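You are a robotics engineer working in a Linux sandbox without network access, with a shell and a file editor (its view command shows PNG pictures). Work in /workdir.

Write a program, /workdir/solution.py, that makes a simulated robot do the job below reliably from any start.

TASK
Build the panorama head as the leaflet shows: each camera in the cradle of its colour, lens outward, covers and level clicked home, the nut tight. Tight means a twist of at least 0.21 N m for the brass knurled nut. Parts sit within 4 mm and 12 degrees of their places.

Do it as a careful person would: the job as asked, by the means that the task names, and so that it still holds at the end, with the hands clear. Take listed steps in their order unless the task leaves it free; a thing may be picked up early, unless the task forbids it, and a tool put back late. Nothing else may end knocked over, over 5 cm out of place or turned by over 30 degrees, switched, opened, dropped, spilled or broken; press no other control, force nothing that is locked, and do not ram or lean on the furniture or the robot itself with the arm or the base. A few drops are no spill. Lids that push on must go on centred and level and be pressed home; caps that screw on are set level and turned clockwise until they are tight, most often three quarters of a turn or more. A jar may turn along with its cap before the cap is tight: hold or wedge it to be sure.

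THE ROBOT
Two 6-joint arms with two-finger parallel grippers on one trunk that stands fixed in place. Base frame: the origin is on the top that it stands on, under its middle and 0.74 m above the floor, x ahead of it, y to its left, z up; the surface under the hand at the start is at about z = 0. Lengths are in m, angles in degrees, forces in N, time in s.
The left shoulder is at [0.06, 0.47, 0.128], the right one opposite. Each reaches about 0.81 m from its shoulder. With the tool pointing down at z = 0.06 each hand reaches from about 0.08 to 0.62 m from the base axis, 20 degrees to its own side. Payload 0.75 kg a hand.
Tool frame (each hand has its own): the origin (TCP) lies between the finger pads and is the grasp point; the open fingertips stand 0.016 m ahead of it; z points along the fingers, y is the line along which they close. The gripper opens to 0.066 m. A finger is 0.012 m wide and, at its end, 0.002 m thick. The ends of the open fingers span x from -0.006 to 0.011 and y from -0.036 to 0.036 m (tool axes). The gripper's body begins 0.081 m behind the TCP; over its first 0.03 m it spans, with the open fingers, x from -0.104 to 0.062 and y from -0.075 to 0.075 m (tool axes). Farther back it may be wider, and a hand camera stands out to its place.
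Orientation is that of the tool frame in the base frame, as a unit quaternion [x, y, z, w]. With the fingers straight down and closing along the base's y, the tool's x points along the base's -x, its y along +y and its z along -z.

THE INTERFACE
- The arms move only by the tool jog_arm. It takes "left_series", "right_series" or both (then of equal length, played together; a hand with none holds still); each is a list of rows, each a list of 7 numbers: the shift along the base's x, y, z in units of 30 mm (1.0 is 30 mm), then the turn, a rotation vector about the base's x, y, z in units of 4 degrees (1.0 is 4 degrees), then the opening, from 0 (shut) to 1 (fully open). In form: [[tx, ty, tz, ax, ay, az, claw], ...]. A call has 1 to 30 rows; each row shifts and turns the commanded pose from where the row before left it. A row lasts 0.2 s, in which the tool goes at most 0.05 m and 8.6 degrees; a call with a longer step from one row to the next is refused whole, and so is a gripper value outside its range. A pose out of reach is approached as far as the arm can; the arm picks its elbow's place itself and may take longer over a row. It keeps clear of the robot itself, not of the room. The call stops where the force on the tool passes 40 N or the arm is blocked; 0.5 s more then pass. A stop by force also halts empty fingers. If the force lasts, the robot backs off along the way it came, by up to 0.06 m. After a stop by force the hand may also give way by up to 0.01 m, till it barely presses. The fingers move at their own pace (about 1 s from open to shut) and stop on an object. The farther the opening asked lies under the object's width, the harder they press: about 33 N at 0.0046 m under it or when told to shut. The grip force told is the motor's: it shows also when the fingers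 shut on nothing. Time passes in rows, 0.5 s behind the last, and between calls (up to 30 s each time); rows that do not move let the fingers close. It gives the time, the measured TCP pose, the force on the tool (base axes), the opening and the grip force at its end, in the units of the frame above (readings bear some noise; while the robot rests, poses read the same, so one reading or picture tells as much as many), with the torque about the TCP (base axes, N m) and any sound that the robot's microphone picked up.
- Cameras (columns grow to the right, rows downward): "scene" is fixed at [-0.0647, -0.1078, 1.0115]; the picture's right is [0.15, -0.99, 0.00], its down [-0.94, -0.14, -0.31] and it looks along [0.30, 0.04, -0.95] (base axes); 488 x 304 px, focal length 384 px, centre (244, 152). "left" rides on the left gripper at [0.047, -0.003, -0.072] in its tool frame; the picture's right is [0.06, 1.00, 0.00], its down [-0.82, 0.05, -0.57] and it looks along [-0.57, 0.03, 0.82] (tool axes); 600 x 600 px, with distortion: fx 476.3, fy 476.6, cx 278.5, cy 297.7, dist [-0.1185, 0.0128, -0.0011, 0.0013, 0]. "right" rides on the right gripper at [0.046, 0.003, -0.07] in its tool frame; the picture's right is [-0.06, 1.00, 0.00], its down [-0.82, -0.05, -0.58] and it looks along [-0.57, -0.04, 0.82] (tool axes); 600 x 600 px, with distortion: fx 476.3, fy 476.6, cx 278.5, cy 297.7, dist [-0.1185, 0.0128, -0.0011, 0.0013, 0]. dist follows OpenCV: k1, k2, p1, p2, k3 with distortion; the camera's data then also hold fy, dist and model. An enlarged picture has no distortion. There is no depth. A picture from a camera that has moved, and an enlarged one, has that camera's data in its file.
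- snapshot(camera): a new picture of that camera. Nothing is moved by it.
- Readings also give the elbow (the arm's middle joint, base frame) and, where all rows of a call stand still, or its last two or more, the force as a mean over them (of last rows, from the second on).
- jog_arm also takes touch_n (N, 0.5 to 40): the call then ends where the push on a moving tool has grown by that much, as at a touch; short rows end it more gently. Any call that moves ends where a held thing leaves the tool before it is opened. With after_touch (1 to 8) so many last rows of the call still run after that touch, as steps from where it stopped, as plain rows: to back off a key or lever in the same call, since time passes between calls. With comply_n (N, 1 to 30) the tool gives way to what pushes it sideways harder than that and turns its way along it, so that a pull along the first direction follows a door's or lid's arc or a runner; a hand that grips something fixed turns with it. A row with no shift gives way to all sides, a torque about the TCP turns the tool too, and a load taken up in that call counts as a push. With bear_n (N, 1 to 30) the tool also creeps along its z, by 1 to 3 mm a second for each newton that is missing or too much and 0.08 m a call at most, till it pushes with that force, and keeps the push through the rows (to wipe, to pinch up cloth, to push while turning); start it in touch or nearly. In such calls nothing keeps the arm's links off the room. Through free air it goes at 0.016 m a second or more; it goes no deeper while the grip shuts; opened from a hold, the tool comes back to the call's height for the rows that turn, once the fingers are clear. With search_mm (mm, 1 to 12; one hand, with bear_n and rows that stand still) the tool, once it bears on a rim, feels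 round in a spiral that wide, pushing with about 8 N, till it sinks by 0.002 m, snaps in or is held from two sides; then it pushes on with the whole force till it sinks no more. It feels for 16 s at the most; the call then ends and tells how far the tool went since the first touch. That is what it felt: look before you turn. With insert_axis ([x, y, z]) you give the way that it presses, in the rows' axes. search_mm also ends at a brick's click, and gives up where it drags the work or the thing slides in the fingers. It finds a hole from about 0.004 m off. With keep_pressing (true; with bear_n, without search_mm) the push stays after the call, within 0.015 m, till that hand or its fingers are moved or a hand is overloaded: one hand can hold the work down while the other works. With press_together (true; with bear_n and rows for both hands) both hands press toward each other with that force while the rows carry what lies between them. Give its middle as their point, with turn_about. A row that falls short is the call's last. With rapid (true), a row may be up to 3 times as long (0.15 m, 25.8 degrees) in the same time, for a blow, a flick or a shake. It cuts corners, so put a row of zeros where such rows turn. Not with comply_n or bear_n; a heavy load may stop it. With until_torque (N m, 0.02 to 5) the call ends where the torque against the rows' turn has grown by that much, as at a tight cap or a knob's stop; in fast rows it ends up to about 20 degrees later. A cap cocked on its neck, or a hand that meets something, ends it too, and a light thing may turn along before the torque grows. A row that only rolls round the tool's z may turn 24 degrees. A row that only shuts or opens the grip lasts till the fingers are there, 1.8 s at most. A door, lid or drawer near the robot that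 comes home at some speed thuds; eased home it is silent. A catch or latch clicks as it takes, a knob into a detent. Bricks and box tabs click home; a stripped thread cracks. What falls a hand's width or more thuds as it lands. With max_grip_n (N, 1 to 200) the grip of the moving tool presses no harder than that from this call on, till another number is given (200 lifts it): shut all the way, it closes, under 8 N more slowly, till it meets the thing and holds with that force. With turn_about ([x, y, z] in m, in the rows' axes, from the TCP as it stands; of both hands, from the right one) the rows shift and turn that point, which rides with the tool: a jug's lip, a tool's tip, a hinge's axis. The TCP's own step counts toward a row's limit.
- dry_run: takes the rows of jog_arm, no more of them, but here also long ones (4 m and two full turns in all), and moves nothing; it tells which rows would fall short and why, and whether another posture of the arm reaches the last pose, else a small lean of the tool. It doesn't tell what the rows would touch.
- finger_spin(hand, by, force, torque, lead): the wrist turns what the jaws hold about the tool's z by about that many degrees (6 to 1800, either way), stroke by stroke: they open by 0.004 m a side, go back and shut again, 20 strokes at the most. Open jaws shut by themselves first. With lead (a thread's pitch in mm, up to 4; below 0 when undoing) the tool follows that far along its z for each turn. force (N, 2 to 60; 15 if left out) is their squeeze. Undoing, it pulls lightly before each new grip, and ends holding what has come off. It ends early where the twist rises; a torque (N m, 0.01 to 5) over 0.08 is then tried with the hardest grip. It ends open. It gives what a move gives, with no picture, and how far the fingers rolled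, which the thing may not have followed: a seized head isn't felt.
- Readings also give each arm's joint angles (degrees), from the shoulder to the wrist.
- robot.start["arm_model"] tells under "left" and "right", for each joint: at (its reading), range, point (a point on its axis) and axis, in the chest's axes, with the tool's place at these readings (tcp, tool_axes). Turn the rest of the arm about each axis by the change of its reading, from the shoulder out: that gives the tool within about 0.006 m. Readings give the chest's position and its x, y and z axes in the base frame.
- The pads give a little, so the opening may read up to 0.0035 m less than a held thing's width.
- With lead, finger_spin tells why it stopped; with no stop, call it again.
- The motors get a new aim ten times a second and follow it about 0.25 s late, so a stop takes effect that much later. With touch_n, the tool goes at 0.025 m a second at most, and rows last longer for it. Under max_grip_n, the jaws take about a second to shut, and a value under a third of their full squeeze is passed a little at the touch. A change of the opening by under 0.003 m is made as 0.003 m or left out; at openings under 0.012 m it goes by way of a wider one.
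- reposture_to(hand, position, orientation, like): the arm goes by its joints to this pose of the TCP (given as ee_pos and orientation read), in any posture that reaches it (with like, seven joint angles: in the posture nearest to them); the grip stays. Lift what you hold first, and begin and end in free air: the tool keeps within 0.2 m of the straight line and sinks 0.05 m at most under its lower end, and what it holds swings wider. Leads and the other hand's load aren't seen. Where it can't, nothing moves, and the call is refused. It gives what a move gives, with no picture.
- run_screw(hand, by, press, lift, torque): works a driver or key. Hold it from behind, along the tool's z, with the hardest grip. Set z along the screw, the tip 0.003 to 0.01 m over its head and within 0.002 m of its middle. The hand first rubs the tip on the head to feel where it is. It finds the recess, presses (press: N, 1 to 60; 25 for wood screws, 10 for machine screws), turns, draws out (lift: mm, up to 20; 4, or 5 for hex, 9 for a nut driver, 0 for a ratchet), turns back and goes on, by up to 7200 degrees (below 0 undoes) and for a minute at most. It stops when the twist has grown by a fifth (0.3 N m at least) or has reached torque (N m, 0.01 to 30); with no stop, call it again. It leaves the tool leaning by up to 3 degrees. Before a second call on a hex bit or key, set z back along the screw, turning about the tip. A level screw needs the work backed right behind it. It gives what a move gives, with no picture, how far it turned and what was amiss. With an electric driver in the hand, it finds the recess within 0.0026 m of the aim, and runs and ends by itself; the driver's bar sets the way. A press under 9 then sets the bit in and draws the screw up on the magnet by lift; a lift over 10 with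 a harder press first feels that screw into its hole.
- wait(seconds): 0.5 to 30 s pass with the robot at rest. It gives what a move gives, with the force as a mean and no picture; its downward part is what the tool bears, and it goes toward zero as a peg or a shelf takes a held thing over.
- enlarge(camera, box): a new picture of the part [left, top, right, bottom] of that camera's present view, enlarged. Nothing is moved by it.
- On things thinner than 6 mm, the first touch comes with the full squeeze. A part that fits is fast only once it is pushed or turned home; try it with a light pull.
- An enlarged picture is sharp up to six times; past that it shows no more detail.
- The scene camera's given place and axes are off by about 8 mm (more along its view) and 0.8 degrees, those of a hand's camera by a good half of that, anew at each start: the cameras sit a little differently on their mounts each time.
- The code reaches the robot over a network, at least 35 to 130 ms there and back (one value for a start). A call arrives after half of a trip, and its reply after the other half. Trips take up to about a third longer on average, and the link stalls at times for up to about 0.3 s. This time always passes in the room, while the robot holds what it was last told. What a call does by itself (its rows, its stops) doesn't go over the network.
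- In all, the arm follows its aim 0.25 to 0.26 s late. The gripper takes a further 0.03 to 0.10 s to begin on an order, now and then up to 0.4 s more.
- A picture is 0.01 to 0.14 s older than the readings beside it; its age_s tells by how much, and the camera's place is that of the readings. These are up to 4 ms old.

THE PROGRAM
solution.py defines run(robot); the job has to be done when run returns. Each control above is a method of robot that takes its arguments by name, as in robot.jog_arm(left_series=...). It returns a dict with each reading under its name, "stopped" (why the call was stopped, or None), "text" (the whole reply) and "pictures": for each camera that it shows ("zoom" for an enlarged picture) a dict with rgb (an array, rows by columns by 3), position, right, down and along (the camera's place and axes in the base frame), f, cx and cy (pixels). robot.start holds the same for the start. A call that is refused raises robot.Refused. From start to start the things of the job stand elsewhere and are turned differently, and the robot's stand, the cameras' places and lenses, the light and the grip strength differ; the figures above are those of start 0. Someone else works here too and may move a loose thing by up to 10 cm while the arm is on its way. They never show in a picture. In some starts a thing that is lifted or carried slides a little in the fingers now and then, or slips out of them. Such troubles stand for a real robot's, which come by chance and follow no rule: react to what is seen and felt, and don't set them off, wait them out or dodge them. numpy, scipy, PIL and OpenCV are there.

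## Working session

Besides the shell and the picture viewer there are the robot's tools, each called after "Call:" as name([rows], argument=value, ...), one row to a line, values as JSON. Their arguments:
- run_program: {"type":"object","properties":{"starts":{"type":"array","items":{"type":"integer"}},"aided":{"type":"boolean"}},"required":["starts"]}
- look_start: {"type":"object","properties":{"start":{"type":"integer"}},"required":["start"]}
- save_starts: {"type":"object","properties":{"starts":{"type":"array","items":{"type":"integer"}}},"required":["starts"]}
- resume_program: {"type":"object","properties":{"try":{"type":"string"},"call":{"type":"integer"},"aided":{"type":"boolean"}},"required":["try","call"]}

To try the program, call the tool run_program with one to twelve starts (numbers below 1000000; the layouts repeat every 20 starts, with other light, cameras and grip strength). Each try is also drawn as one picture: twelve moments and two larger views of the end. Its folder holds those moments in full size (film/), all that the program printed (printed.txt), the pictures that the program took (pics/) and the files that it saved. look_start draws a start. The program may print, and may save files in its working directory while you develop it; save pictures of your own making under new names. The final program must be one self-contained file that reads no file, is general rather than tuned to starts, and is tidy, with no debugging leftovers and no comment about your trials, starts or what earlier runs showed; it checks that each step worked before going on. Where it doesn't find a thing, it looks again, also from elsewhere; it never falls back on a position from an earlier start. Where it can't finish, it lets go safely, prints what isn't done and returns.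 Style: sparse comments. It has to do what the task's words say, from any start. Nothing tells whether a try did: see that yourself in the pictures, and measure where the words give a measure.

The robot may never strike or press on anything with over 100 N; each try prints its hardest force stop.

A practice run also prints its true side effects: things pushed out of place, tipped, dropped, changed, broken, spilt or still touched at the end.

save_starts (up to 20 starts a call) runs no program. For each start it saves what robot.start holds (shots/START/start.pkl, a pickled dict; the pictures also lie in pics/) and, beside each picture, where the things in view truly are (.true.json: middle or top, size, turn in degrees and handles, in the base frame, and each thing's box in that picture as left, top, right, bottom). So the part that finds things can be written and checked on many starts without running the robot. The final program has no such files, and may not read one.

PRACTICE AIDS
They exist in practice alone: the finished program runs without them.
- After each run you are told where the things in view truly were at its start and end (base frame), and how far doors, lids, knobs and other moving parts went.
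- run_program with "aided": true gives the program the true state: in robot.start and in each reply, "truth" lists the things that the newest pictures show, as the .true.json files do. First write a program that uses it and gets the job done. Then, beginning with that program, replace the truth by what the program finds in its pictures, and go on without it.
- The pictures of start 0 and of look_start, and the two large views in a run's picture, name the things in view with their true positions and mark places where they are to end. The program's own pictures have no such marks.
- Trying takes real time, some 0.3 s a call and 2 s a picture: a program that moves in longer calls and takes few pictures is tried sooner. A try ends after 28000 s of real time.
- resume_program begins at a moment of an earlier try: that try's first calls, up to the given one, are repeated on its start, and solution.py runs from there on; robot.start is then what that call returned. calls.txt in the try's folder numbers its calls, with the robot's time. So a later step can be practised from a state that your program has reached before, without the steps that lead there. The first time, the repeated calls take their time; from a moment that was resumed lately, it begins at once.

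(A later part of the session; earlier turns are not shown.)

```bash
cd /workdir/dev && cat i_bench.py; awk '$1>=1000' ../runs/033_start29/notes.txt | cut -c1-170 | grep -v "^ *[0-9]* *\(settle\|fit\)" | head -70
```

```text
# ------------------------------------------------------ moving and looking

SEARCH_ORDER = [KINDS[name] for name in [colour + " camera" for colour in COLOURS]
                + ["clamp", "cell", "nut", "cover", "level", "tube"]]


class Bench:
    """Moves the arms about over the table and keeps the scene up to date."""

    def __init__(self, robot):
        self.robot = robot
        self.arms = [Arm(robot, "left"), Arm(robot, "right")]
        self.scene = Scene(self.arms)
        self.unsure, self.random = [], np.random.default_rng(0)

    def other(self, arm):
        return self.arms[arm is self.arms[0]]

    def held(self, arm):
        return next((thing for thing in self.scene.things if thing.parent is arm), None)

    def travel(self, arm, goal, alone=True):
        """Rises by the shoulder, crosses above everything and sinks to the joint angles."""
        if goal is None:
            raise Setback("a pose is out of reach")
        if alone:
            self.park(self.other(arm))
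        thing = self.held(arm)
        points = hand_points(arm.opening)[0][::5]
        if thing:
            points = np.vstack([points, thing.corners(thing.local)])
        first, last = (raised(arm, q, points, CRUISE) for q in (arm.q, goal))
        lever = np.array([0.5, 0.5, 0.4, 0.3, 0.3, 0.2])
        path = []
        if arm.adrift:
            arm.follow(arm.q + np.outer(eased(10), first - arm.q))
            arm.reposture(first)
        for a, b, pace in ((arm.q, first, 0.025), (first, last, 0.028 if thing else 0.04), (last, goal, 0.02)):
            if np.abs(b - a).max() > 0.01 * DEG:
                leg = a + np.outer(eased(int(1.3 * np.abs((b - a) * lever).max() / pace) + 3), b - a)
                path += [raised(arm, q, points, CRUISE) for q in leg] if b is last else list(leg)
        if path:
            arm.follow(path)

    def park(self, arm):
        q = arm.solve(pose([0.26, 0.42 * arm.side, 0.2], pointing(0, 10 * DEG)))
        if np.abs(q - arm.q)[:3].max() > 8 * DEG:
            self.travel(arm, q, alone=False)

    def viewpoints(self, arm, target, leans, low):
        """Joint angles from which the camera sees a point, clear of the fingers."""
        turns = [rot(lean * DEG * rz(way) @ EX) for lean in leans for way in np.arange(8 if lean else 1) * 45 * DEG]
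        tools = np.array([viewpoint(target, distance, R @ pointing(heading * DEG))
                          for R in turns for heading in range(0, 360, 30) for distance in (0.24, 0.3)])
        obstacles, points = self.scene.obstacles(), hand_points(OPENING)[0][::9]
        return [q for q, T in zip(arm.model.rough_joints(tools), tools) if posture_cost(q) < 4
                and apply(T, points)[:, 2].min() > low and obstacles.clearance(apply(T, points)) > 0.03]

    def lookouts(self, arm):
        """Postures high over the table, and how well each shows each point of it."""
        obstacles, points = self.scene.obstacles(), hand_points(OPENING)[0][::9]
        fingers = Backdrop([(mesh, inv(arm.model.mount) @ pose([6 * MM, side * 27 * MM, 0]))
                            for side, mesh in FINGERS.items()])
        options = []
        for waist, shoulder, elbow, lean, roll in itertools.product(
                range(-15, 106, 15), (-35, -20, 0, 15, 30), (40, 60, 80, 100), (0, 20, 40), range(-150, 151, 50)):
            q = np.radians([-arm.side * waist, shoulder, elbow, 0, 180 - lean - shoulder - elbow, roll])
            if posture_cost(q) <= 2:
                T = arm.model.tool(q)
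                hand = apply(T, points)
                if hand[:, 2].min() > 0.17 and obstacles.clearance(hand) > 0.03:
                    options.append((q, coverage(T @ arm.model.mount, fingers)))
        return [np.array(column) for column in zip(*options)]

    def survey(self, need, count):
        """Yields pictures, taken by the empty hands, of the places that most need looking at."""
        arms = sorted((arm for arm in self.arms if not self.held(arm)), key=lambda arm: abs(arm.T[1, 3]))
        need = need * (self.scene.obstacles().distances(TABLE)[:4].min(0) > 0)
        for arm in arms:
            side = np.clip(0.5 + arm.side * TABLE[:, 1] / 0.2, 0, 1) if len(arms) > 1 else 1.0
            share = count if arm is arms[-1] else round(count * (need * side).sum() / need.sum())
            count -= share
            angles, cover = self.lookouts(arm) if share else (None, None)
            for _ in range(share):
                effort = 1 + 0.1 * np.abs(angles - arm.q).max(1) + 0.15 * self.random.random(len(angles))
                best = (cover @ (need * side) / effort).argmax()
                self.travel(arm, angles[best])
                if arm.claw < 1:
                    arm.grip(OPENING)
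                need *= 1 - 0.7 * cover[best]
                cover[np.abs(angles - angles[best])[:, :5].max(1) < 12 * DEG] *= 0.5
                yield arm.look()

    def sight_head(self):
        """The head's rough pose, from the fixed camera or, failing that, from the hands'."""
        for arm in self.arms:
            self.park(arm)
        picture = self.robot.snapshot(camera="scene")["pictures"]["scene"]
        head, score = find_head([View(picture, white_balance(picture["rgb"]))])
        views = self.survey(np.exp(-(TABLE[:, 1] / 0.2) ** 2), 8)
        while score < 0.5 and (view := next(views, None)):
            head, score = max((head, score), find_head([view]), key=lambda found: found[1])
        note("head sighted", score, head[:3, 3] / MM)
        return head

    def calibrate(self):
        """Views the head from many sides with each hand, and so learns where the hands truly are."""
        survey, views = Survey(self.arms, self.sight_head()), []
        self.scene.leaflet = easel([survey.head[0, 3] + 0.11, 0])
        weight, prior = np.linalg.inv(spread(0.5 * MM, 0.15 * DEG)), np.linalg.inv(spread(0.02, 5 * DEG))

        def worth(q):
            J = survey.expect(arm, q)[1]
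            gain = np.linalg.slogdet(np.eye(6) + weight @ J @ survey.covariance @ J.T)[1]
            tried = sum(view.arm is arm and norm(view.q - q) < 25 * DEG for view in views)
            return gain - 0.3 * np.abs(q - arm.q).max() - 10 * tried

        # The first hand looks once more at the end, in case the head was moved between the two.
        for arm, wanted in zip(self.arms * 2, (6, 7, 7)):
            misses = 0
            while (good := sum(owner is arm for owner, _, _ in survey.sightings)) < wanted:
                leans, low = ((0, 15, 30), 0.15) if good else ((0, 10, 20), 0.18)
                self.travel(arm, max(self.viewpoints(arm, survey.head[:3, 3] + [0, 0, 0.02], leans, low), key=worth, default=None))
                view = arm.look()
                start = survey.expect(arm, view.q)[0] if good > 1 else inv(view.at) @ find_head([view])[0]
                fit = fit_pose(view, [(HEAD, np.eye(4))], start, prior, self.scene.bodies(view), (30, 16, 8, 4, 3), 700)
                views.append(view)
                note("sighting", arm.name, fit.found, survey.surprise(arm, view.q, fit))
                if fit.found > 0.7 and survey.surprise(arm, view.q, fit) < 60:
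                    survey.add(arm, view.q, fit)
                    misses = 0
                elif (misses := misses + 1) == 3:
                    raise Setback("the head did not stay in sight")
        note("plausible", sum(norm(arm.model.values / Calibration.SPREAD) ** 2 for arm in self.arms))
        if sum(norm(arm.model.values / Calibration.SPREAD) ** 2 for arm in self.arms) > 100:
            raise Setback("the sightings of the head disagree")
        self.scene.head = Thing(HEAD_KIND, survey.head)
        for view in views:
            view.tool = view.arm.model.tool(view.q)
            view.at = view.tool @ view.arm.model.mount
        return views

    def lose(self, thing):
        self.scene.things.remove(thing)
        self.unsure.append(thing.middle)

    def missing(self):
        known = [thing.kind for thing in self.scene.things]
        counts = {kind: (3 if kind.name in ("cell", "cover") else 1) - known.count(kind) for kind in SEARCH_ORDER}
        return {kind: count for kind, count in counts.items() if count}

    def examine(self, kind, place, least):
        """Seeks a thing in enlarged pictures of a place, taken from several sides."""
        arm = min(self.arms, key=lambda arm: norm(arm.shoulder - place) + bool(self.held(arm)))
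        obstacles, options, views = self.scene.obstacles(), [], []
        for q in self.viewpoints(arm, place, (0, 15, 30), 0.14):
            way = unit((arm.model.tool(q) @ arm.model.mount)[:3, 3] - place)
            if way[2] > 0.6:
                options.append((q, way, obstacles.clearance(place + np.outer(np.linspace(0.025, 0.2, 12), way)) < 3 * MM))

        def worth(option):
            q, way, hidden = option
            apart = min((norm(way - unit(view.at[:3, 3] - place)) for view in views), default=0)
            return apart - hidden - 0.08 * np.abs(q - arm.q).max()

        for _ in range(4 if options else 0):
            self.travel(arm, max(options, key=worth)[0])
            views.append(arm.look(place + (kind.mesh.radius + 0.02) * WAYS, least=280))
        note("close-ups", kind.name, place / MM, views=views)
        search = Search(self.scene, views)
        search.hide_all()
        search.find(kind, 1, least, [place])

    def take_stock(self, views, least, whole, step=None):
        """Checks the known things against pictures and finds the missing ones, in the step's seat, too."""
        scene, search = self.scene, Search(self.scene, views)
        note("stock", len(views), least, views=views)
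        if whole:
            scene.leaflet = find_leaflet(views)[0] or scene.leaflet
            search.find_trays()
        filled = [thing.kind.name.split()[0] for thing in scene.things if thing.parent is scene.head]
        sure = not search.misses(scene.head, FLAT) or search.find_head(filled)
        for thing in [thing for thing in scene.things if thing.parent is None]:
            if search.misses(thing, 2 * NEAR):
                self.lose(thing)
        if step and step.kind in self.missing():
            thing = Thing(step.kind, step.goal)
            if (search.shows(thing, spread(3 * MM, 8 * DEG), 6 * MM) or 0) > 0.55:
                scene.things.append(thing)
        search.hide_all()
        suspects = [(kind, place) for kind, count in self.missing().items() for place in search.find(kind, count, PLAIN)]
        for kind, place in suspects:
            if kind in self.missing() and not search.taken(place):
                self.examine(kind, place, least)
        self.unsure += [place for kind, place in suspects if kind in self.missing()]
        note("stock taken", sure, *[kind.name for kind in self.missing()])
        if sure and not self.missing():
            self.unsure = []

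    def search(self, step):
        """Looks round the unsure places, and ever wider, until all things are accounted for."""
        views = []
        for radius, count, least in ((0.08, min(3 + len(self.unsure), 12), 0.6), (0.16, 6, 0.55), (None, 12, 0.47)):
            if radius is None or self.unsure:
                need = np.ones(len(TABLE)) if radius is None else np.max(
                    [np.exp(-np.linalg.norm((TABLE - place)[:, :2] / radius, axis=1) ** 2) for place in self.unsure], 0)
                views += self.survey(need, count)
                self.take_stock(views, least, radius is None, step)
                if not self.unsure and not self.missing():
                    break
        self.unsure = []
1003 stock 12 0.47 #302..313
1003 shows head 0.69 [ 0.1 -0.1 -0.1 -0.  -0.   0.1]
1003 shows nut 0.82 [-0.1 -0.1 -0.6  0.   0.4  0. ]
1003 shows clamp 25.6mm [0. 0. 0. 0. 0. 0.]
1003 candidate clamp -0.15 [361.8 -32.8  54.2] 168.81
1003 candidate clamp 23.6mm [367.1   1.7  23. ] 0.0mm
1003 candidate clamp -0.33 [409.3 509.2   9. ] 0.0mm
1003 candidate clamp -0.22 [375.  -39.9  34. ] 144.36
1003 candidate clamp 85.1mm [367.5  -3.4  23. ] 179.93
1003 stock taken True clamp
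1003 TROUBLE Setback('it was not found')
1003 STEP the clamp 11 t=2189 cpu=234
1032 stock 12 0.47 #314..325
1032 shows head 0.64 [-0.3  0.  -0.  -0.  -0.  -0.1]
1032 shows nut 0.86 [ 0.2  0.   0.6 -0.5 -0.6  0. ]
1032 shows clamp 38.6mm [0. 0. 0. 0. 0. 0.]
1032 candidate clamp -0.22 [355.1  -7.7  23. ] 0.0mm
1032 candidate clamp -0.21 [363.2 -20.1  37.3] 166.49
1032 candidate clamp -0.28 [409.  505.3  15.6] 167.24
1032 candidate clamp 0.23 [359.   -2.3  23. ] 77.8mm
1032 candidate clamp -0.17 [358.2 494.2   9. ] 0.0mm
1032 stock taken True clamp
1032 TROUBLE Setback('it was not found')
1032 STEP the clamp 12 t=2253 cpu=240
1061 stock 12 0.47 #326..337
1061 shows head 0.72 [ 0.1 -0.2  0.2 -0.  -0.   0.1]
1061 shows nut 0.73 [-0.3  0.5 -0.9  0.6  0.1 -0. ]
1061 shows clamp 13.4mm [0. 0. 0. 0. 0. 0.]
1061 candidate clamp 0.13 [366.2 -19.3  34.6] 168.04
1061 candidate clamp -0.20 [380.1 498.1   9. ] 0.0mm
1061 candidate clamp -0.17 [401.9 506.    9. ] 0.0mm
1061 candidate clamp -0.17 [387.4 504.3   9. ] 180.00
1061 candidate clamp -0.13 [385.2 509.7   9. ] 180.00
1061 candidate clamp -0.19 [392.4 510.2   9. ] 0.0mm
1061 stock taken True clamp
1061 TROUBLE Setback('it was not found')
1061 STEP the clamp 13 t=2321 cpu=245
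1090 stock 12 0.47 #338..349
1090 shows head 0.64 [ 0.1  0.4  0.  -0.   0.  -0.1]
1090 shows nut 0.84 [ 0.3 -0.4  0.7  0.1 -0.  -0. ]
1090 shows clamp 46.8mm [0. 0. 0. 0. 0. 0.]
1090 candidate clamp -83.6mm [367.6  -3.5  23. ] 179.96
1090 candidate clamp 21.9mm [366.8 -12.3  49.6] 160.08
1090 candidate clamp -15.3mm [366.1 -66.5  23. ] 179.94
1090 candidate clamp -0.29 [417.8 513.1   9. ] 180.00
1090 stock taken True clamp
1090 TROUBLE Setback('it was not found')
1090 STEP the clamp 14 t=2387 cpu=251
1119 stock 12 0.47 #350..361
1119 shows head 0.68 [ 0.1 -0.2  0.1  0.  -0.  -0. ]
1119 shows nut 0.76 [-0.3  0.3 -0.4  0.1 -0.1 -0. ]
1119 shows clamp 39.7mm [0. 0. 0. 0. 0. 0.]
1119 candidate clamp -67.4mm [374.3  -9.9  31.9] 158.43
1119 candidate clamp -0.14 [363.9 495.5   9. ] 180.00
1119 candidate clamp -0.15 [365.4 495.    9. ] 180.00
1119 candidate clamp -0.30 [409.6 482.8   9. ] 180.00
1119 twins clamp lead 0.00 3.52/0.80
1119 candidate clamp 0.60 [362.3 -31.1  80.3] 0.80
1129 close-ups clamp [362.3 -31.1  80.3] #362..365
1129 twins clamp lead 0.00 4.04/0.67
1129 candidate clamp 0.56 [362.3 -31.2  67.7] 179.20
1129 candidate clamp -0.18 [380.1 -33.3  48.4] 126.76
1129 candidate clamp -48.8mm [351.  -27.2  48.1] 138.35
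1129 candidate clamp -0.25 [349.4 -25.1  43.5] 134.56
1129 candidate clamp -0.30 [353.8  -1.9  23. ] 0.0mm
1129 twins clamp lead 0.00 4.03/0.68
1129 candidate clamp 0.56 [362.3 -31.2  67.7] 179.19
1129 candidate clamp 0.13 [365.3 -30.   70.7] 0.78
1129 stock taken True
1129 PLAN the clamp right 53.45 False False 59.92 22.0mm
```

```bash
cd /workdir/dev && cat g_find.py
```

```text
# --------------------------------------------------------------- searching

def plan_grid(x_range, y_range, z, step):
    x, y = np.meshgrid(np.arange(*x_range, step), np.arange(*y_range, step), indexing="ij")
    return np.dstack([x, y, np.full_like(x, z)])


TABLE = plan_grid((-0.03, 0.58), (-0.48, 0.49), 0.01, 0.03).reshape(-1, 3)


def coverage(camera, fingers):
    """How well a hand's camera shows each point of the table, past the fingers."""
    X = apply(inv(camera), TABLE)
    distance = np.linalg.norm(X, axis=1)
    rays = X / np.maximum(X[:, 2:], 1e-3)
    framed = np.abs(rays[:, :2]).max(1) < 0.6
    framed[framed] = fingers.cast(rays[framed])[2] < 0
    return framed * np.clip((0.6 - distance) / 0.15, 0, 1) * np.clip((camera[2, 3] / distance - 0.5) / 0.2, 0, 1)


def resample(view, points):
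    """The picture's colours at points of the room, and which of these it shows."""
    X = apply(inv(view.at), points)
    uv = view.project(X)
    return view.sample(uv), view.inside(uv, 1) & (X[..., 2] > 0.01)


def find_head(views, filled=()):
    """The likeliest pose of the head in pictures, by the three coloured cradles, and its score."""
    step = 2.5 * MM
    grid = plan_grid((0.05, 0.62), (-0.3, 0.3), 0.02, step)
    samples = [(*resample(view, grid), view.light) for view in views]
    count = np.maximum(sum(shown for _, shown, _ in samples), 1)
    maps = {colour: sum(likeness(rgb, colour, light) * shown for rgb, shown, light in samples) / count for colour in COLOURS}
    maps = {colour: cv2.dilate(plan.astype(np.float32), np.ones((3, 3))) for colour, plan in maps.items()}
    best = (-1.0, None)
    for yaw in np.arange(0, 360, 6) * DEG:
        scores = []
        for colour, at in CRADLES.items():
            rim, hole = np.zeros((2, 71, 71), np.float32)
            for image, ring, width in ((rim, oblong(63, 31, 2, 0), 1), (hole, oblong(44, 8, 2, 0), -1)):
                corners = apply(pose(R=rz(yaw)) @ at, ring * MM)[:, 1::-1] / step + 35
                cv2.drawContours(image, [np.round(corners).astype(np.int32)], 0, 1.0, width)
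            scores.append(cv2.filter2D(maps[colour], -1, rim / rim.sum() - 0.5 * (colour not in filled) * hole / hole.sum()))
        total = np.mean(scores, 0) * 0.6 + np.min(scores, 0) * 0.4
        i, j = np.unravel_index(total.argmax(), total.shape)
        if total[i, j] > best[0]:
            best = (float(total[i, j]), pose([*grid[i, j, :2], 0], rz(yaw)))
    return best[1], best[0]


def find_leaflet(views):
    """The leaflet's board: the slope on which the pictures' fine detail agrees."""
    step = 4 * MM
    feet, sides, ups = np.arange(0.42, 0.64, step / 2), np.arange(-0.44, 0.44, step), np.arange(0.01, 0.15, step)
    x, y, s = np.meshgrid(feet, sides, ups, indexing="ij")
    points = np.stack([x + s * math.cos(SLOPE), y, s * math.sin(SLOPE)], -1).reshape(len(feet), -1, 3)
    total, squares, count = np.zeros((3, *points.shape[:2]), np.float32)
    for view in views:
        grey = np.log(view.rgb.mean(2) + 20)
        detail = np.tanh((cv2.GaussianBlur(grey, (0, 0), 2) - cv2.GaussianBlur(grey, (0, 0), 6)) / 0.05)
        X = apply(inv(view.at), points)
        uv = view.project(X).astype(np.float32)
        free = cv2.remap(view.free, uv[..., 0] / 2, uv[..., 1] / 2, cv2.INTER_NEAREST) * (X[..., 2] > 0.05)
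        value = cv2.remap(detail, uv[..., 0], uv[..., 1], cv2.INTER_LINEAR) * free
        total, squares, count = total + value, squares + value ** 2, count + free
    agreed = ((total ** 2 - squares) / (count * (count - 1) + 2)).reshape(x.shape).mean(2)
    window = np.ones(int(0.42 / step))
    best = (0.0, None)
    for yaw, k in itertools.product(np.arange(-12, 12.1, 0.5) * DEG, range(len(feet))):
        rows = np.clip(np.round(k - sides * math.tan(yaw) * 2 / step).astype(int), 0, len(feet) - 1)
        sums = np.convolve(agreed[rows, np.arange(len(sides))], window, "same") / len(window)
        if sums.max() > best[0]:
            middle = np.mean(sides[sums > 0.985 * sums.max()])
            best = (sums.max(), easel([feet[k] - middle * math.tan(yaw), middle], yaw, 0.48))
    return best[1], best[0]


MARKS = {"cell": ["yellow"], "cover": ["black"], "clamp": ["orange"], "nut": ["brass"], "level": ["lime", "white"],
         "tube": ["bore", "edge"], **{colour + " camera": [colour] for colour in COLOURS}}
FLAT = spread(np.array([4, 4, 0.5]) * MM, np.array([0.1, 0.1, 3]) * DEG)
NEAR = spread(np.array([2, 2, 0.5]) * MM, np.array([1, 1, 3]) * DEG)
PLAIN = 0.72  # the merit at which a find needs no closer look
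LAYERS = PAINTS[:PAINT["finger"]] + ("edge", "tray")


def evidence(view):
    """At half size, how far each pixel speaks for or against each paint and an edge, from -1 to 1."""
    rgb = cv2.resize(view.rgb, None, fx=0.5, fy=0.5, interpolation=cv2.INTER_AREA)
    like = {paint: likeness(rgb, paint, view.light) for paint in LAYERS[:PAINT["bore"]]}
    peak, grey = rgb.max(2) / view.light, rgb.mean(2)
    like["brass"] = like["knurl"] = np.maximum(like["brass"], like["knurl"])
    like["yellow"] *= np.clip((peak - 0.28) / 0.15, 0, 1)
    like["black"] = np.maximum(like["black"], np.clip((0.42 - peak) / 0.15, 0, 1) * (1 - like["green"] - like["blue"]))
    around = cv2.medianBlur(np.clip(grey, 0, 255).astype(np.uint8), 41) + 5.0
    like["white"] *= 0.45 + 0.55 * np.clip((grey / around - 1.02) / 0.1, 0, 1)
    like["steel"] = 0.25 + 0.25 * like["steel"]
    like["bore"] = np.clip((0.62 - grey / view.light) / 0.25, 0, 1)
    logs = np.log(cv2.GaussianBlur(rgb, (0, 0), 0.7) + 20)
    slope = np.hypot(cv2.Sobel(logs, -1, 1, 0), cv2.Sobel(logs, -1, 0, 1)).max(2) / 8
    like["edge"] = 0.25 + 0.75 * np.clip((slope - 0.015) / 0.05, 0, 1)
    green = cv2.GaussianBlur(logs[..., 1] - (logs[..., 0] + logs[..., 2]) / 2, (0, 0), 1.2)
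    like["tray"] = np.clip((green - 0.02) / 0.04, 0, 1)
    return np.array([np.round(200 * like[layer] - 100) for layer in LAYERS], np.int8)


def directions(count):
    k = np.arange(count) + 0.5
    z, turn = 1 - 2 * k / count, k * math.pi * (3 - math.sqrt(5))
    return np.c_[np.sqrt(1 - z * z) * np.cos(turn), np.sqrt(1 - z * z) * np.sin(turn), z]


WAYS = directions(240)


@functools.cache
def aspects(mesh):
    """For each way of looking at a mesh: points on it about its centre, their layers and the area of each."""
    distance, size = 0.35, 48
    view = View(dict(rgb=np.zeros((4 * size, 4 * size, 3)), f=1.85 * size * distance / mesh.radius, cx=2 * size, cy=2 * size,
                     right=EX, down=EY, along=EZ, position=np.zeros(3)))
    rays = view.rays(np.mgrid[:size, :size].reshape(2, -1).T * 4.0)
    points, layers, areas = [], [], []
    for way in WAYS:
        R = rot(unit(np.cross(way, -EZ)) * math.acos(-way[2]))
        T = pose(distance * EZ - R @ mesh.centre, R)
        backdrop = Backdrop([(mesh, T)])
        depth, paint, body = backdrop.cast(rays)
        hits = np.flatnonzero(body == 0)
        some = hits[(np.arange(64) * 0.618034 % 1 * len(hits)).astype(int)]
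        rim = contour(view, mesh, T, backdrop, 64).points
        points.append(np.vstack([apply(inv(T), rays[some] * depth[some, None]), rim[np.arange(32) * len(rim) // 32]]) - mesh.centre)
        layers.append(np.r_[paint[some], [LAYERS.index("edge")] * 32])
        area = len(hits) * (4 * distance / view.f) ** 2
        areas.append(np.r_[[area / 64] * 64, [math.sqrt(area) * 10 * MM / 32] * 32])
    return np.array(points, np.float32), np.array(layers), np.array(areas, np.float32) / MM ** 2


def full_score(mesh):
    _, layers, areas = aspects(mesh)
    return (areas * np.select([layers == PAINT["white"], layers == PAINT["steel"]], [0.4, 0], 1)).sum(1).mean()


def rotations(vectors):
    angle = np.linalg.norm(vectors, axis=1)[:, None, None] + 1e-9
    K = np.cross(vectors[:, None], -UP) / angle
    return UP + np.sin(angle) * K + (1 - np.cos(angle)) * K @ K


class Search:
    """Finds things in a set of calibrated pictures."""

    def __init__(self, scene, views):
        self.scene, self.views = scene, views
        self.random = np.random.default_rng(len(views))
        fixtures = [apply(at, np.vstack([oblong(2 * half[0], 2 * half[1], radius, z) for z in np.linspace(-half[2], half[2], 25)]))
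                    for at, half, radius in scene.fixtures]
        for view in views:
            fingers = [apply(view.tool @ pose([0, side * view.opening / 2, 0]), mesh.verts) for side, mesh in FINGERS.items()]
            view.free = (self.cover(view, fingers + fixtures, 4) == 0).astype(np.float32)
            view.evidence = evidence(view) * (view.free > 0)

    @staticmethod
    def cover(view, hulls, margin):
        """A mask, at half size, of the hulls of sets of points."""
        mask, eye = np.zeros(view.size[::-1] // 2, np.uint8), inv(view.at)
        for points in hulls:
            X = apply(eye, points)
            X = X[X[:, 2] > 0.005]
            if len(X) > 2:
                cv2.fillConvexPoly(mask, cv2.convexHull(np.clip(view.project(X) / 2, -9999, 9999).astype(np.int32)), 1)
        return cv2.dilate(mask, np.ones((2 * margin + 1, 2 * margin + 1)))

    def hide(self, thing):
        """A known thing may hide any other, and its own colours and edges speak for no other."""
        mesh, T = thing.kind.mesh, thing.T
        corners = apply(T, mesh.verts)[mesh.tris]
        floor = np.isin(mesh.labels, [PAINT["steel"], PAINT["tray"]]) & (corners[:, 0, 2] < 0.02) & (mesh.normals[:, 2] > 0.99)
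        for view in self.views:
            shown = (mesh.normals @ apply(inv(T), view.at[:3, 3]) > mesh.levels) & ~floor
            for label in set(mesh.labels[shown]):
                mask = self.cover(view, corners[shown & (mesh.labels == label)], 1) > 0
                own = {PAINTS[label], "edge", "bore", "white"} | (WARM if PAINTS[label] in WARM else set())
                own |= {"black"} if PAINTS[label] not in ("white", "tray") else set()
                view.evidence[:, mask] = np.maximum(view.evidence[:, mask], 0) * [[layer not in own] for layer in LAYERS]

    def hide_all(self):
        for thing in self.scene.standing():
            self.hide(thing)

    def votes(self, grid, layer):
        """How well the pictures agree that a layer shows at the points of a grid."""
        total, count = np.zeros((2, *grid.shape[:2]), np.float32)
        for view in self.views:
            X = apply(inv(view.at), grid)
            u, v = np.moveaxis((view.project(X) / 2 - 0.25).astype(np.float32), -1, 0)
            image = view.evidence[LAYERS.index(layer)].astype(np.float32) / 100
            weight = (X[..., 2] > 0.03) * np.minimum(0.35 / np.linalg.norm(X, axis=-1), 1) ** 2
            total += cv2.remap(image, u, v, cv2.INTER_LINEAR) * weight
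            count += cv2.remap(view.free, u, v, cv2.INTER_LINEAR) * weight
        return total / (count + 0.7)

    def witnesses(self, middle, radius, count):
        """The pictures that show a place best."""
        def worth(view):
            X = apply(inv(view.at), middle + 0.7 * radius * WAYS[::12])
            uv = view.project(X)
            uv = uv[view.inside(uv, 1) & (X[:, 2] > 0.03)].astype(int) // 2
            return (view.free[uv[:, 1], uv[:, 0]].sum() / len(X)) ** 2 * min(0.3 / norm(X[0]), 1.2)
        ranked = sorted(((worth(view), k) for k, view in enumerate(self.views)), reverse=True)
        return [self.views[k] for value, k in ranked[:count] if value > 0.12]

    def find_trays(self):
        step = 3 * MM
        grid = plan_grid((0, 0.7), (-0.5, 0.5), 6 * MM, step)
        votes, found = self.votes(grid, "tray"), []
        insets = np.array([-16, -6, -2, 2, 6, 16, 40])
        rings = np.array([outline(oblong(1, 1, 0, 0, 1)[::2], 0.07) * [213 - 2 * d, 273 - 2 * d, 0] for d in insets]) * MM

        def score(middles, turns):
            places = (rings.reshape(-1, 3) @ turns.transpose(0, 2, 1) + middles[:, None] - grid[0, 0]) / step
            values = cv2.remap(votes, *places[..., 1::-1].astype(np.float32).transpose(2, 0, 1), cv2.INTER_LINEAR)
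            return (values.reshape(len(turns), len(insets), -1).mean(2) * np.sign(insets)).mean(1)

        broad = cv2.GaussianBlur(votes + 1, (0, 0), 0.06 / step, borderType=cv2.BORDER_CONSTANT)
        for _ in TRAY_KINDS:
            seed = grid[np.unravel_index(broad.argmax(), broad.shape)]
            middles = (seed + self.random.normal(0, 0.015, (360, 3))) * [1, 1, 0]
            middle, R, value = self.climb(score, middles, np.array(spins(360)), True)
            if value > 0.4:
                found.append(pose(middle, R))
            broad[np.linalg.norm(grid - middle, axis=2) < 0.22] = 0
        frames = np.array([apply(at, oblong(42, 21, 2, 10) * MM) for at in HOLDERS])
        options = [(self.votes(apply(T @ pose(R=R), frames), "tray").mean(), k, T @ pose(R=R))
                   for k, T in enumerate(found) for R in spins(2)]
        _, first, holding = min(options, key=lambda option: option[0], default=(0, 0, None))
        self.scene.trays = [Thing(TRAY_KINDS[0], holding) if k == first else Thing(TRAY_KINDS[1], T) for k, T in enumerate(found)]

    def seeds(self, kind, count):
        """Points where the kind's colours show from all sides."""
        grids = np.array([plan_grid((-0.05, 0.66), (-0.56, 0.56), z * MM, 4 * MM) for z in (8, 16, 26, 40, 60)])
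        allowed = Obstacles([self.scene.leaflet]).distances(grids.reshape(-1, 3))[0].reshape(grids.shape[:3]) > 2 * MM
        for layer in MARKS[kind.name]:
            votes = np.array([cv2.GaussianBlur(self.votes(grid, layer), (0, 0), 2.5 if layer == "edge" else 1.0)
                              for grid in grids]) + 1
            if layer == "bore":
                votes -= np.array([cv2.GaussianBlur(plane, (0, 0), 5) for plane in votes]) - 0.3
            votes *= allowed
            for _ in range(count):
                index = np.unravel_index(votes.argmax(), votes.shape)
                if votes[index] > 1:
                    yield grids[index]
                votes[:, np.linalg.norm(grids[0, ..., :2] - grids[index][:2], axis=2) < 16 * MM] = 0

    def scores(self, mesh, middles, turns, views):
        """The area, in square mm, that speaks for each pose less what speaks against it."""
        points, layers, areas = aspects(mesh)
        total = 0.0
        for view in views:
            eye = inv(view.at)
            way = (((view.at[:3, 3] - middles)[:, None] @ turns)[:, 0] @ WAYS.T).argmax(1)
            X = points[way] @ (eye[:3, :3] @ turns).transpose(0, 2, 1).astype(np.float32) + apply(eye, middles)[:, None]
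            uv = view.project(X)
            u, v = np.moveaxis((np.clip(uv, 0, view.size - 1) / 2 + 0.25).astype(int), -1, 0)
            total = total + (view.evidence[layers[way], v, u] * view.inside(uv) * areas[way]).sum(1)
        return total / (100 * len(views))

    def climb(self, score, middles, turns, level):
        """Improves many poses by random steps and keeps the best; level ones only slide and spin."""
        scores = score(middles, turns)
        for size in np.geomspace(1, 0.15, 16):
            keep = np.argsort(-scores)[:max(24, int(0.7 * len(scores)))]
            middles, turns, scores = middles[keep], turns[keep], scores[keep]
            for _ in range(1 + 50 // len(keep)):
                steps = self.random.normal(0, size, (len(keep), 6)) * ([1, 1, 0, 0, 0, 1] if level else 1)
                steps *= self.random.random((len(keep), 2)).repeat(3, 1)
                moved, turned = middles + steps[:, :3] * 6 * MM, rotations(steps[:, 3:] * 14 * DEG) @ turns
                new = score(moved, turned)
                up = new > scores
                middles[up], turns[up], scores[up] = moved[up], turned[up], new[up]
        best = scores.argmax()
        return middles[best], turns[best], scores[best]

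    def judge(self, kind, guess, views, doubt):
        """Fits a guess to the outlines; returns its merit, from 0 to about 1, and the thing."""
        middle, R, _ = guess
        thing = Thing(kind, pose(middle - R @ kind.mesh.centre, R))
        found = self.scene.fuse(views, thing, doubt, 3 * MM)
        share = self.scores(kind.mesh, thing.middle[None], thing.T[None, :3, :3], views)[0] / full_score(kind.mesh)
        return 0.65 * found + 0.35 * min(share, 1) - max(0.0, 0.55 - found) - self.unlikely(thing) / (20 * MM), thing

    def unlikely(self, thing):
        """How far a thing floats, or lies in the table or the leaflet."""
        points = apply(thing.T, thing.kind.mesh.verts)
        support = Obstacles([part for other in self.scene.standing() for part in other.solids()]).clearance(points)
        board = Obstacles([self.scene.leaflet]).distances(points).min()
        return np.maximum([support - 4 * MM, -points[:, 2].min() - 2 * MM, -board - 5 * MM], 0).sum()

    def identify(self, kind, seed):
        """The likeliest way in which a kind lies at a place, and its merit."""
        mesh, views = kind.mesh, self.witnesses(seed, kind.mesh.radius, 6)
        if len(views) < 2:
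            return 0.0, None
        score = functools.partial(self.scores, mesh, views=views)
        guesses = []
        for rest in kind.rests:
            middles = np.tile(apply(kind.resting(seed, rest, self.scene.floor(seed[:2])), mesh.centre), (72, 1))
            middles[24:, :2] += self.random.normal(0, 0.3 * mesh.radius, (48, 2))
            guesses.append(self.climb(score, middles, np.array([R @ rest for R in spins(24)] * 3), True))
        top = max(guesses, key=lambda guess: guess[2])
        options = []
        for k, guess in enumerate(guesses):
            if guess is top or guess[2] > 0.7 * top[2]:
                merit, thing = self.judge(kind, guess, views, spread(np.array([3, 3, 0.4]) * MM, np.array([0.5, 0.5, 8]) * DEG))
                options.append((merit + 0.04, thing))
        if max(merit for merit, _ in options) < 0.92:
            loose = [top]
            for _ in range(3):
                turns = rotations(WAYS[self.random.integers(len(WAYS), size=500)] * self.random.random((500, 1)) ** 0.4 * math.pi)
                middles = top[0] + (seed - top[0]) * self.random.random((500, 1)) + self.random.normal(0, 2 * MM, (500, 3))
                loose.append(self.climb(score, middles, turns, False))
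            options += [self.judge(kind, guess, views, spread(4 * MM, 10 * DEG)) for guess in loose]
        merit, best = max(options, key=lambda option: option[0])
        if merit < 0.3:
            return merit, best
        self.scene.untwin(views, best, NEAR, 3 * MM, 0.0)
        lead = best.lead
        merit, best = self.judge(kind, (best.middle, best.T[:3, :3], merit), views, NEAR)
        best.lead = lead
        mistakes = sum(other is kind and norm(place - best.middle) < 15 * MM for other, place in self.scene.mirages)
        return merit - 0.1 * mistakes, best

    def taken(self, point):
        parts = [s for thing in self.scene.things for s in thing.solids()]
        return bool(parts) and Obstacles(parts).distances(point[None]).min() < 2 * MM

    def find(self, kind, count, least, hints=()):
        """Adds up to so many things of a kind to the scene; returns where doubtful ones may lie."""
        doubtful, places = [], []
        for seed in itertools.chain(hints, self.seeds(kind, 2 * count + 4)):
            merit, thing = (0.0, None) if count == 0 or self.taken(seed) else self.identify(kind, seed)
            note("candidate", kind.name, merit, thing and thing.middle / MM, thing and tilt_of(thing.T) / DEG, quiet=thing is None)
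            if merit > PLAIN:
                count -= self.accept(thing)
            elif merit > 0.3:
                doubtful.append((merit, thing))
        for merit, thing in sorted(doubtful, key=lambda option: -option[0]):
            if count and merit > least:
                count -= self.accept(thing)
            elif all(norm(thing.middle - place) > 20 * MM for place in places):
                places.append(thing.middle)
        return places[:count + 1] if count else []

    def accept(self, thing):
        if self.taken(thing.middle):
            return False
        self.scene.things.append(thing)
        self.hide(thing)
        return True

    def shows(self, thing, doubt, wide=3 * MM):
        """The share of a thing's outline that the pictures show in its place; None if they don't show that place."""
        views, before = self.witnesses(thing.middle, min(thing.kind.mesh.radius, 0.06), 4), thing.local
        if len(views) < 2:
            return None
        found = self.scene.fuse(views, thing, doubt, wide)
        note("shows", thing.kind.name, found, gap(before, thing.local))
        if found < 0.55:
            thing.local = before
        return found

    def misses(self, thing, doubt):
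        found = self.shows(thing, doubt)
        return found is not None and found < 0.55

    def find_head(self, filled):
        head = self.scene.head
        before, head.local = head.local, find_head(self.views, filled)[0]
        self.scene.fuse(self.witnesses(head.middle, 0.06, 4), head, 4 * FLAT, 10 * MM)
        if (self.shows(head, FLAT) or 0) < 0.55:
            head.local = before
            return False
        return True
```

```bash
cd /workdir/dev && awk '$1>=760 && $1<=830' ../runs/033_start29/notes.txt | cut -c1-170 | head -50; echo ...; awk '$1>=1129 && $1<=1205' ../runs/033_start29/notes.txt | cut -c1-170 | head -40; cat y_drop.py y_move.py
```

```text
 762 twins clamp lead 0.12 2.10/0.39
 762 inspect #215 clamp found 0.39/0 [0. 0. 0. 0. 0. 0.]
 762 TROUBLE Setback('it is no longer where it was')
 762 STEP the clamp 4 t=1608 cpu=164
 775 stock 4 0.60 #216..219
 775 shows head 0.67 [ 0.3  0.3 -0.3  0.  -0.   0.1]
 775 shows nut 0.84 [ 0.   0.2  0.3  0.   1.1 -0. ]
 775 shows clamp 48.0mm [0. 0. 0. 0. 0. 0.]
 775 candidate clamp -0.25 [361.6 -32.2  23. ] 0.0mm
 775 candidate clamp -75.2mm [350.6 -12.7  23. ] 18.4mm
 775 candidate clamp 5.6mm [359.2 -24.9  47.3] 160.74
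 775 stock taken True clamp
 788 stock 10 0.55 #216..225
 788 shows head 0.66 [ 0.1 -0.2  0.  -0.  -0.   0. ]
 788 shows nut 0.83 [-0.5  0.2 -0.3  0.4  0.  -0. ]
 788 shows clamp 49.1mm [0. 0. 0. 0. 0. 0.]
 788 candidate clamp -15.6mm [363.6 -17.9  45.7] 17.34
 788 candidate clamp -81.6mm [359.6 -17.7  38.6] 166.19
 788 twins clamp lead 0.00 2.64/0.57
 788 candidate clamp 0.43 [362.3 -30.7  67.5] 179.09
 788 twins clamp lead 0.00 2.63/0.56
 788 candidate clamp 0.40 [362.3 -30.7  67.5] 179.02
 788 twins clamp lead 0.00 2.70/0.56
 788 candidate clamp 0.38 [362.5 -30.9  67.5] 179.17
 788 candidate clamp -0.12 [348.  -15.7  23. ] 51.2mm
 797 close-ups clamp [362.3 -30.7  67.5] #226..229
 797 twins clamp lead 0.00 3.01/0.60
 797 candidate clamp 0.46 [362.6 -30.9  67.8] 179.27
 797 candidate clamp -0.12 [351.3 -23.6  45.8] 136.28
 797 candidate clamp -0.35 [368.2 -31.8  23. ] 180.00
 797 candidate clamp -0.26 [350.5 -31.9  37. ] 143.44
 797 candidate clamp -0.14 [358.3 -18.3  52.4] 137.58
 797 twins clamp lead 0.00 3.01/0.60
 797 candidate clamp 0.46 [362.6 -30.9  67.8] 179.27
 797 candidate clamp -0.23 [351.7  -0.3  23. ] 0.0mm
 797 stock taken True clamp
 824 stock 22 0.47 #216..241
 824 shows head 0.66 [ 0.1 -0.2  0.3 -0.  -0.   0. ]
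 824 shows nut 0.80 [ 0.1  0.2  0.   0.8 -0.2 -0. ]
 824 shows clamp 36.1mm [0. 0. 0. 0. 0. 0.]
 824 candidate clamp 77.9mm [359.  -14.7  48.2] 134.22
 824 candidate clamp 0.29 [358.4 -25.5  55.4] 169.79
 824 candidate clamp 0.15 [354.5 -18.9  51.9] 132.86
 824 candidate clamp -0.19 [383.5 499.4   9. ] 180.00
 824 candidate clamp -0.17 [380.  501.1   9. ] 180.00
 824 candidate clamp -0.17 [378.9 503.3   9. ] 180.00
 824 stock taken True clamp
 824 TROUBLE Setback('it was not found')
 824 STEP the clamp 5 t=1769 cpu=201
...
1129 close-ups clamp [362.3 -31.1  80.3] #362..365
1129 twins clamp lead 0.00 4.04/0.67
1129 candidate clamp 0.56 [362.3 -31.2  67.7] 179.20
1129 candidate clamp -0.18 [380.1 -33.3  48.4] 126.76
1129 candidate clamp -48.8mm [351.  -27.2  48.1] 138.35
1129 candidate clamp -0.25 [349.4 -25.1  43.5] 134.56
1129 candidate clamp -0.30 [353.8  -1.9  23. ] 0.0mm
1129 twins clamp lead 0.00 4.03/0.68
1129 candidate clamp 0.56 [362.3 -31.2  67.7] 179.19
1129 candidate clamp 0.13 [365.3 -30.   70.7] 0.78
1129 stock taken True
1129 PLAN the clamp right 53.45 False False 59.92 22.0mm
1132 twins clamp lead 0.12 2.21/0.41
1132 inspect #366 clamp found 0.41/0 [0. 0. 0. 0. 0. 0.]
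1132 TROUBLE Setback('it is no longer where it was')
1132 STEP the clamp 15 t=2507 cpu=273
1144 stock 4 0.60 #367..370
1144 shows head 0.64 [-0.2  0.  -0.2  0.  -0.   0.1]
1144 shows nut 0.72 [ 0.2 -0.4 -0.1  0.7  0.2 -0. ]
1144 shows clamp 29.4mm [0. 0. 0. 0. 0. 0.]
1144 candidate clamp 50.9mm [364.4 -14.1  41.4] 153.23
1144 candidate clamp -0.28 [360.1 -55.1  37.4] 155.94
1144 twins clamp lead 0.00 2.72/0.75
1144 candidate clamp 0.38 [362.3 -31.   80.3] 1.14
1144 twins clamp lead 0.00 2.22/0.56
1144 candidate clamp 0.28 [362.3 -30.9  67.8] 178.91
1153 close-ups clamp [362.3 -31.   80.3] #371..374
1153 twins clamp lead 0.00 4.06/0.67
1153 candidate clamp 0.48 [362.5 -31.1  67.8] 179.26
1153 candidate clamp 33.7mm [371.4 -26.3  48.8] 143.30
1153 twins clamp lead 0.00 4.06/0.67
1153 candidate clamp 0.47 [362.5 -31.1  67.8] 179.31
1153 candidate clamp -0.12 [348.7 -26.6  37.9] 135.27
1153 candidate clamp -21.7mm [368.5 -31.9  49.1] 165.16
1153 candidate clamp -0.31 [367.1  -6.   51.6] 130.16
1153 candidate clamp 77.7mm [359.3 -31.7  56.8] 169.07
1153 stock taken True clamp
1167 stock 10 0.55 #367..380
1167 shows head 0.68 [ 0.1  0.   0.1 -0.  -0.  -0.1]
1167 shows nut 0.76 [ 0.3  0.1  0.4 -0.2 -0.5 -0. ]
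def hook(job):
    rng = np.random.default_rng(int(abs(job.arms[0].lens['rgb'].astype(float).sum())) % 100000 + DROP_SEED)
    travel, jog, done, state = Bench.travel, Arm.jog, set(), {}
    def my_travel(self, arm, goal, alone=True):
        step = next((s for s in job.steps if s.thing is None), None)
        if alone: self.park(self.other(arm))
        if self.held(arm) and step and step.name not in done:
            done.add(step.name)
            if rng.random() < DROP_SHARE: state['arm'] = arm
        travel(self, arm, goal, alone)
    def my_jog(self, steps, **options):
        if state.get('arm') is not self or len(steps) < 10: return jog(self, steps, **options)
        state['arm'] = None
        k = int(rng.integers(4, 9) if rng.random() < 0.6 else rng.integers(9, max(10, len(steps) - 2)))
        jog(self, steps[:k]); self.claw = min(1.0, (self.opening + 0.008) / OPENING); jog(self, steps[k:k + 2])
        note('DROP', job.held(self).kind.name, k, len(steps), job.held(self).middle / MM)
        self.claw = 0.0; jog(self, [STILL] * 3)
        self.aim, self.bias, self.adrift = self.read, np.zeros(6), True
        raise Setback('dropped by the test')
    Bench.travel, Arm.jog = my_travel, my_jog
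DROP_SEED, DROP_SHARE = 0, 0.7
drop_hook = hook
DROP_SHARE = 0.3
def hook(job):
    drop_hook(job)
    rng = np.random.default_rng(int(abs(job.arms[1].lens['rgb'].astype(float).sum())) % 100000)
    enter, approach, done = Fitting.enter, Tightening.approach, set()
    def shake(name, share):
        if name not in done and rng.random() < share:
            head = job.scene.head; a = rng.uniform(0, 6.3); d = rng.choice([0.008, 0.02, 0.05, 0.08]); turn = rng.uniform(-1, 1) * d * 400
            head.local = nudged(head.local, np.r_[-abs(d * math.cos(a)), d * math.sin(a), 0, 0, 0, turn * DEG]); note('MOVE', name, d, turn)
        done.add(name)
    def my_enter(self): shake(self.step.name, 0.4); enter(self)
    def my_approach(self): shake('tighten', 0.8); approach(self)
    Fitting.enter, Tightening.approach = my_enter, my_approach
```

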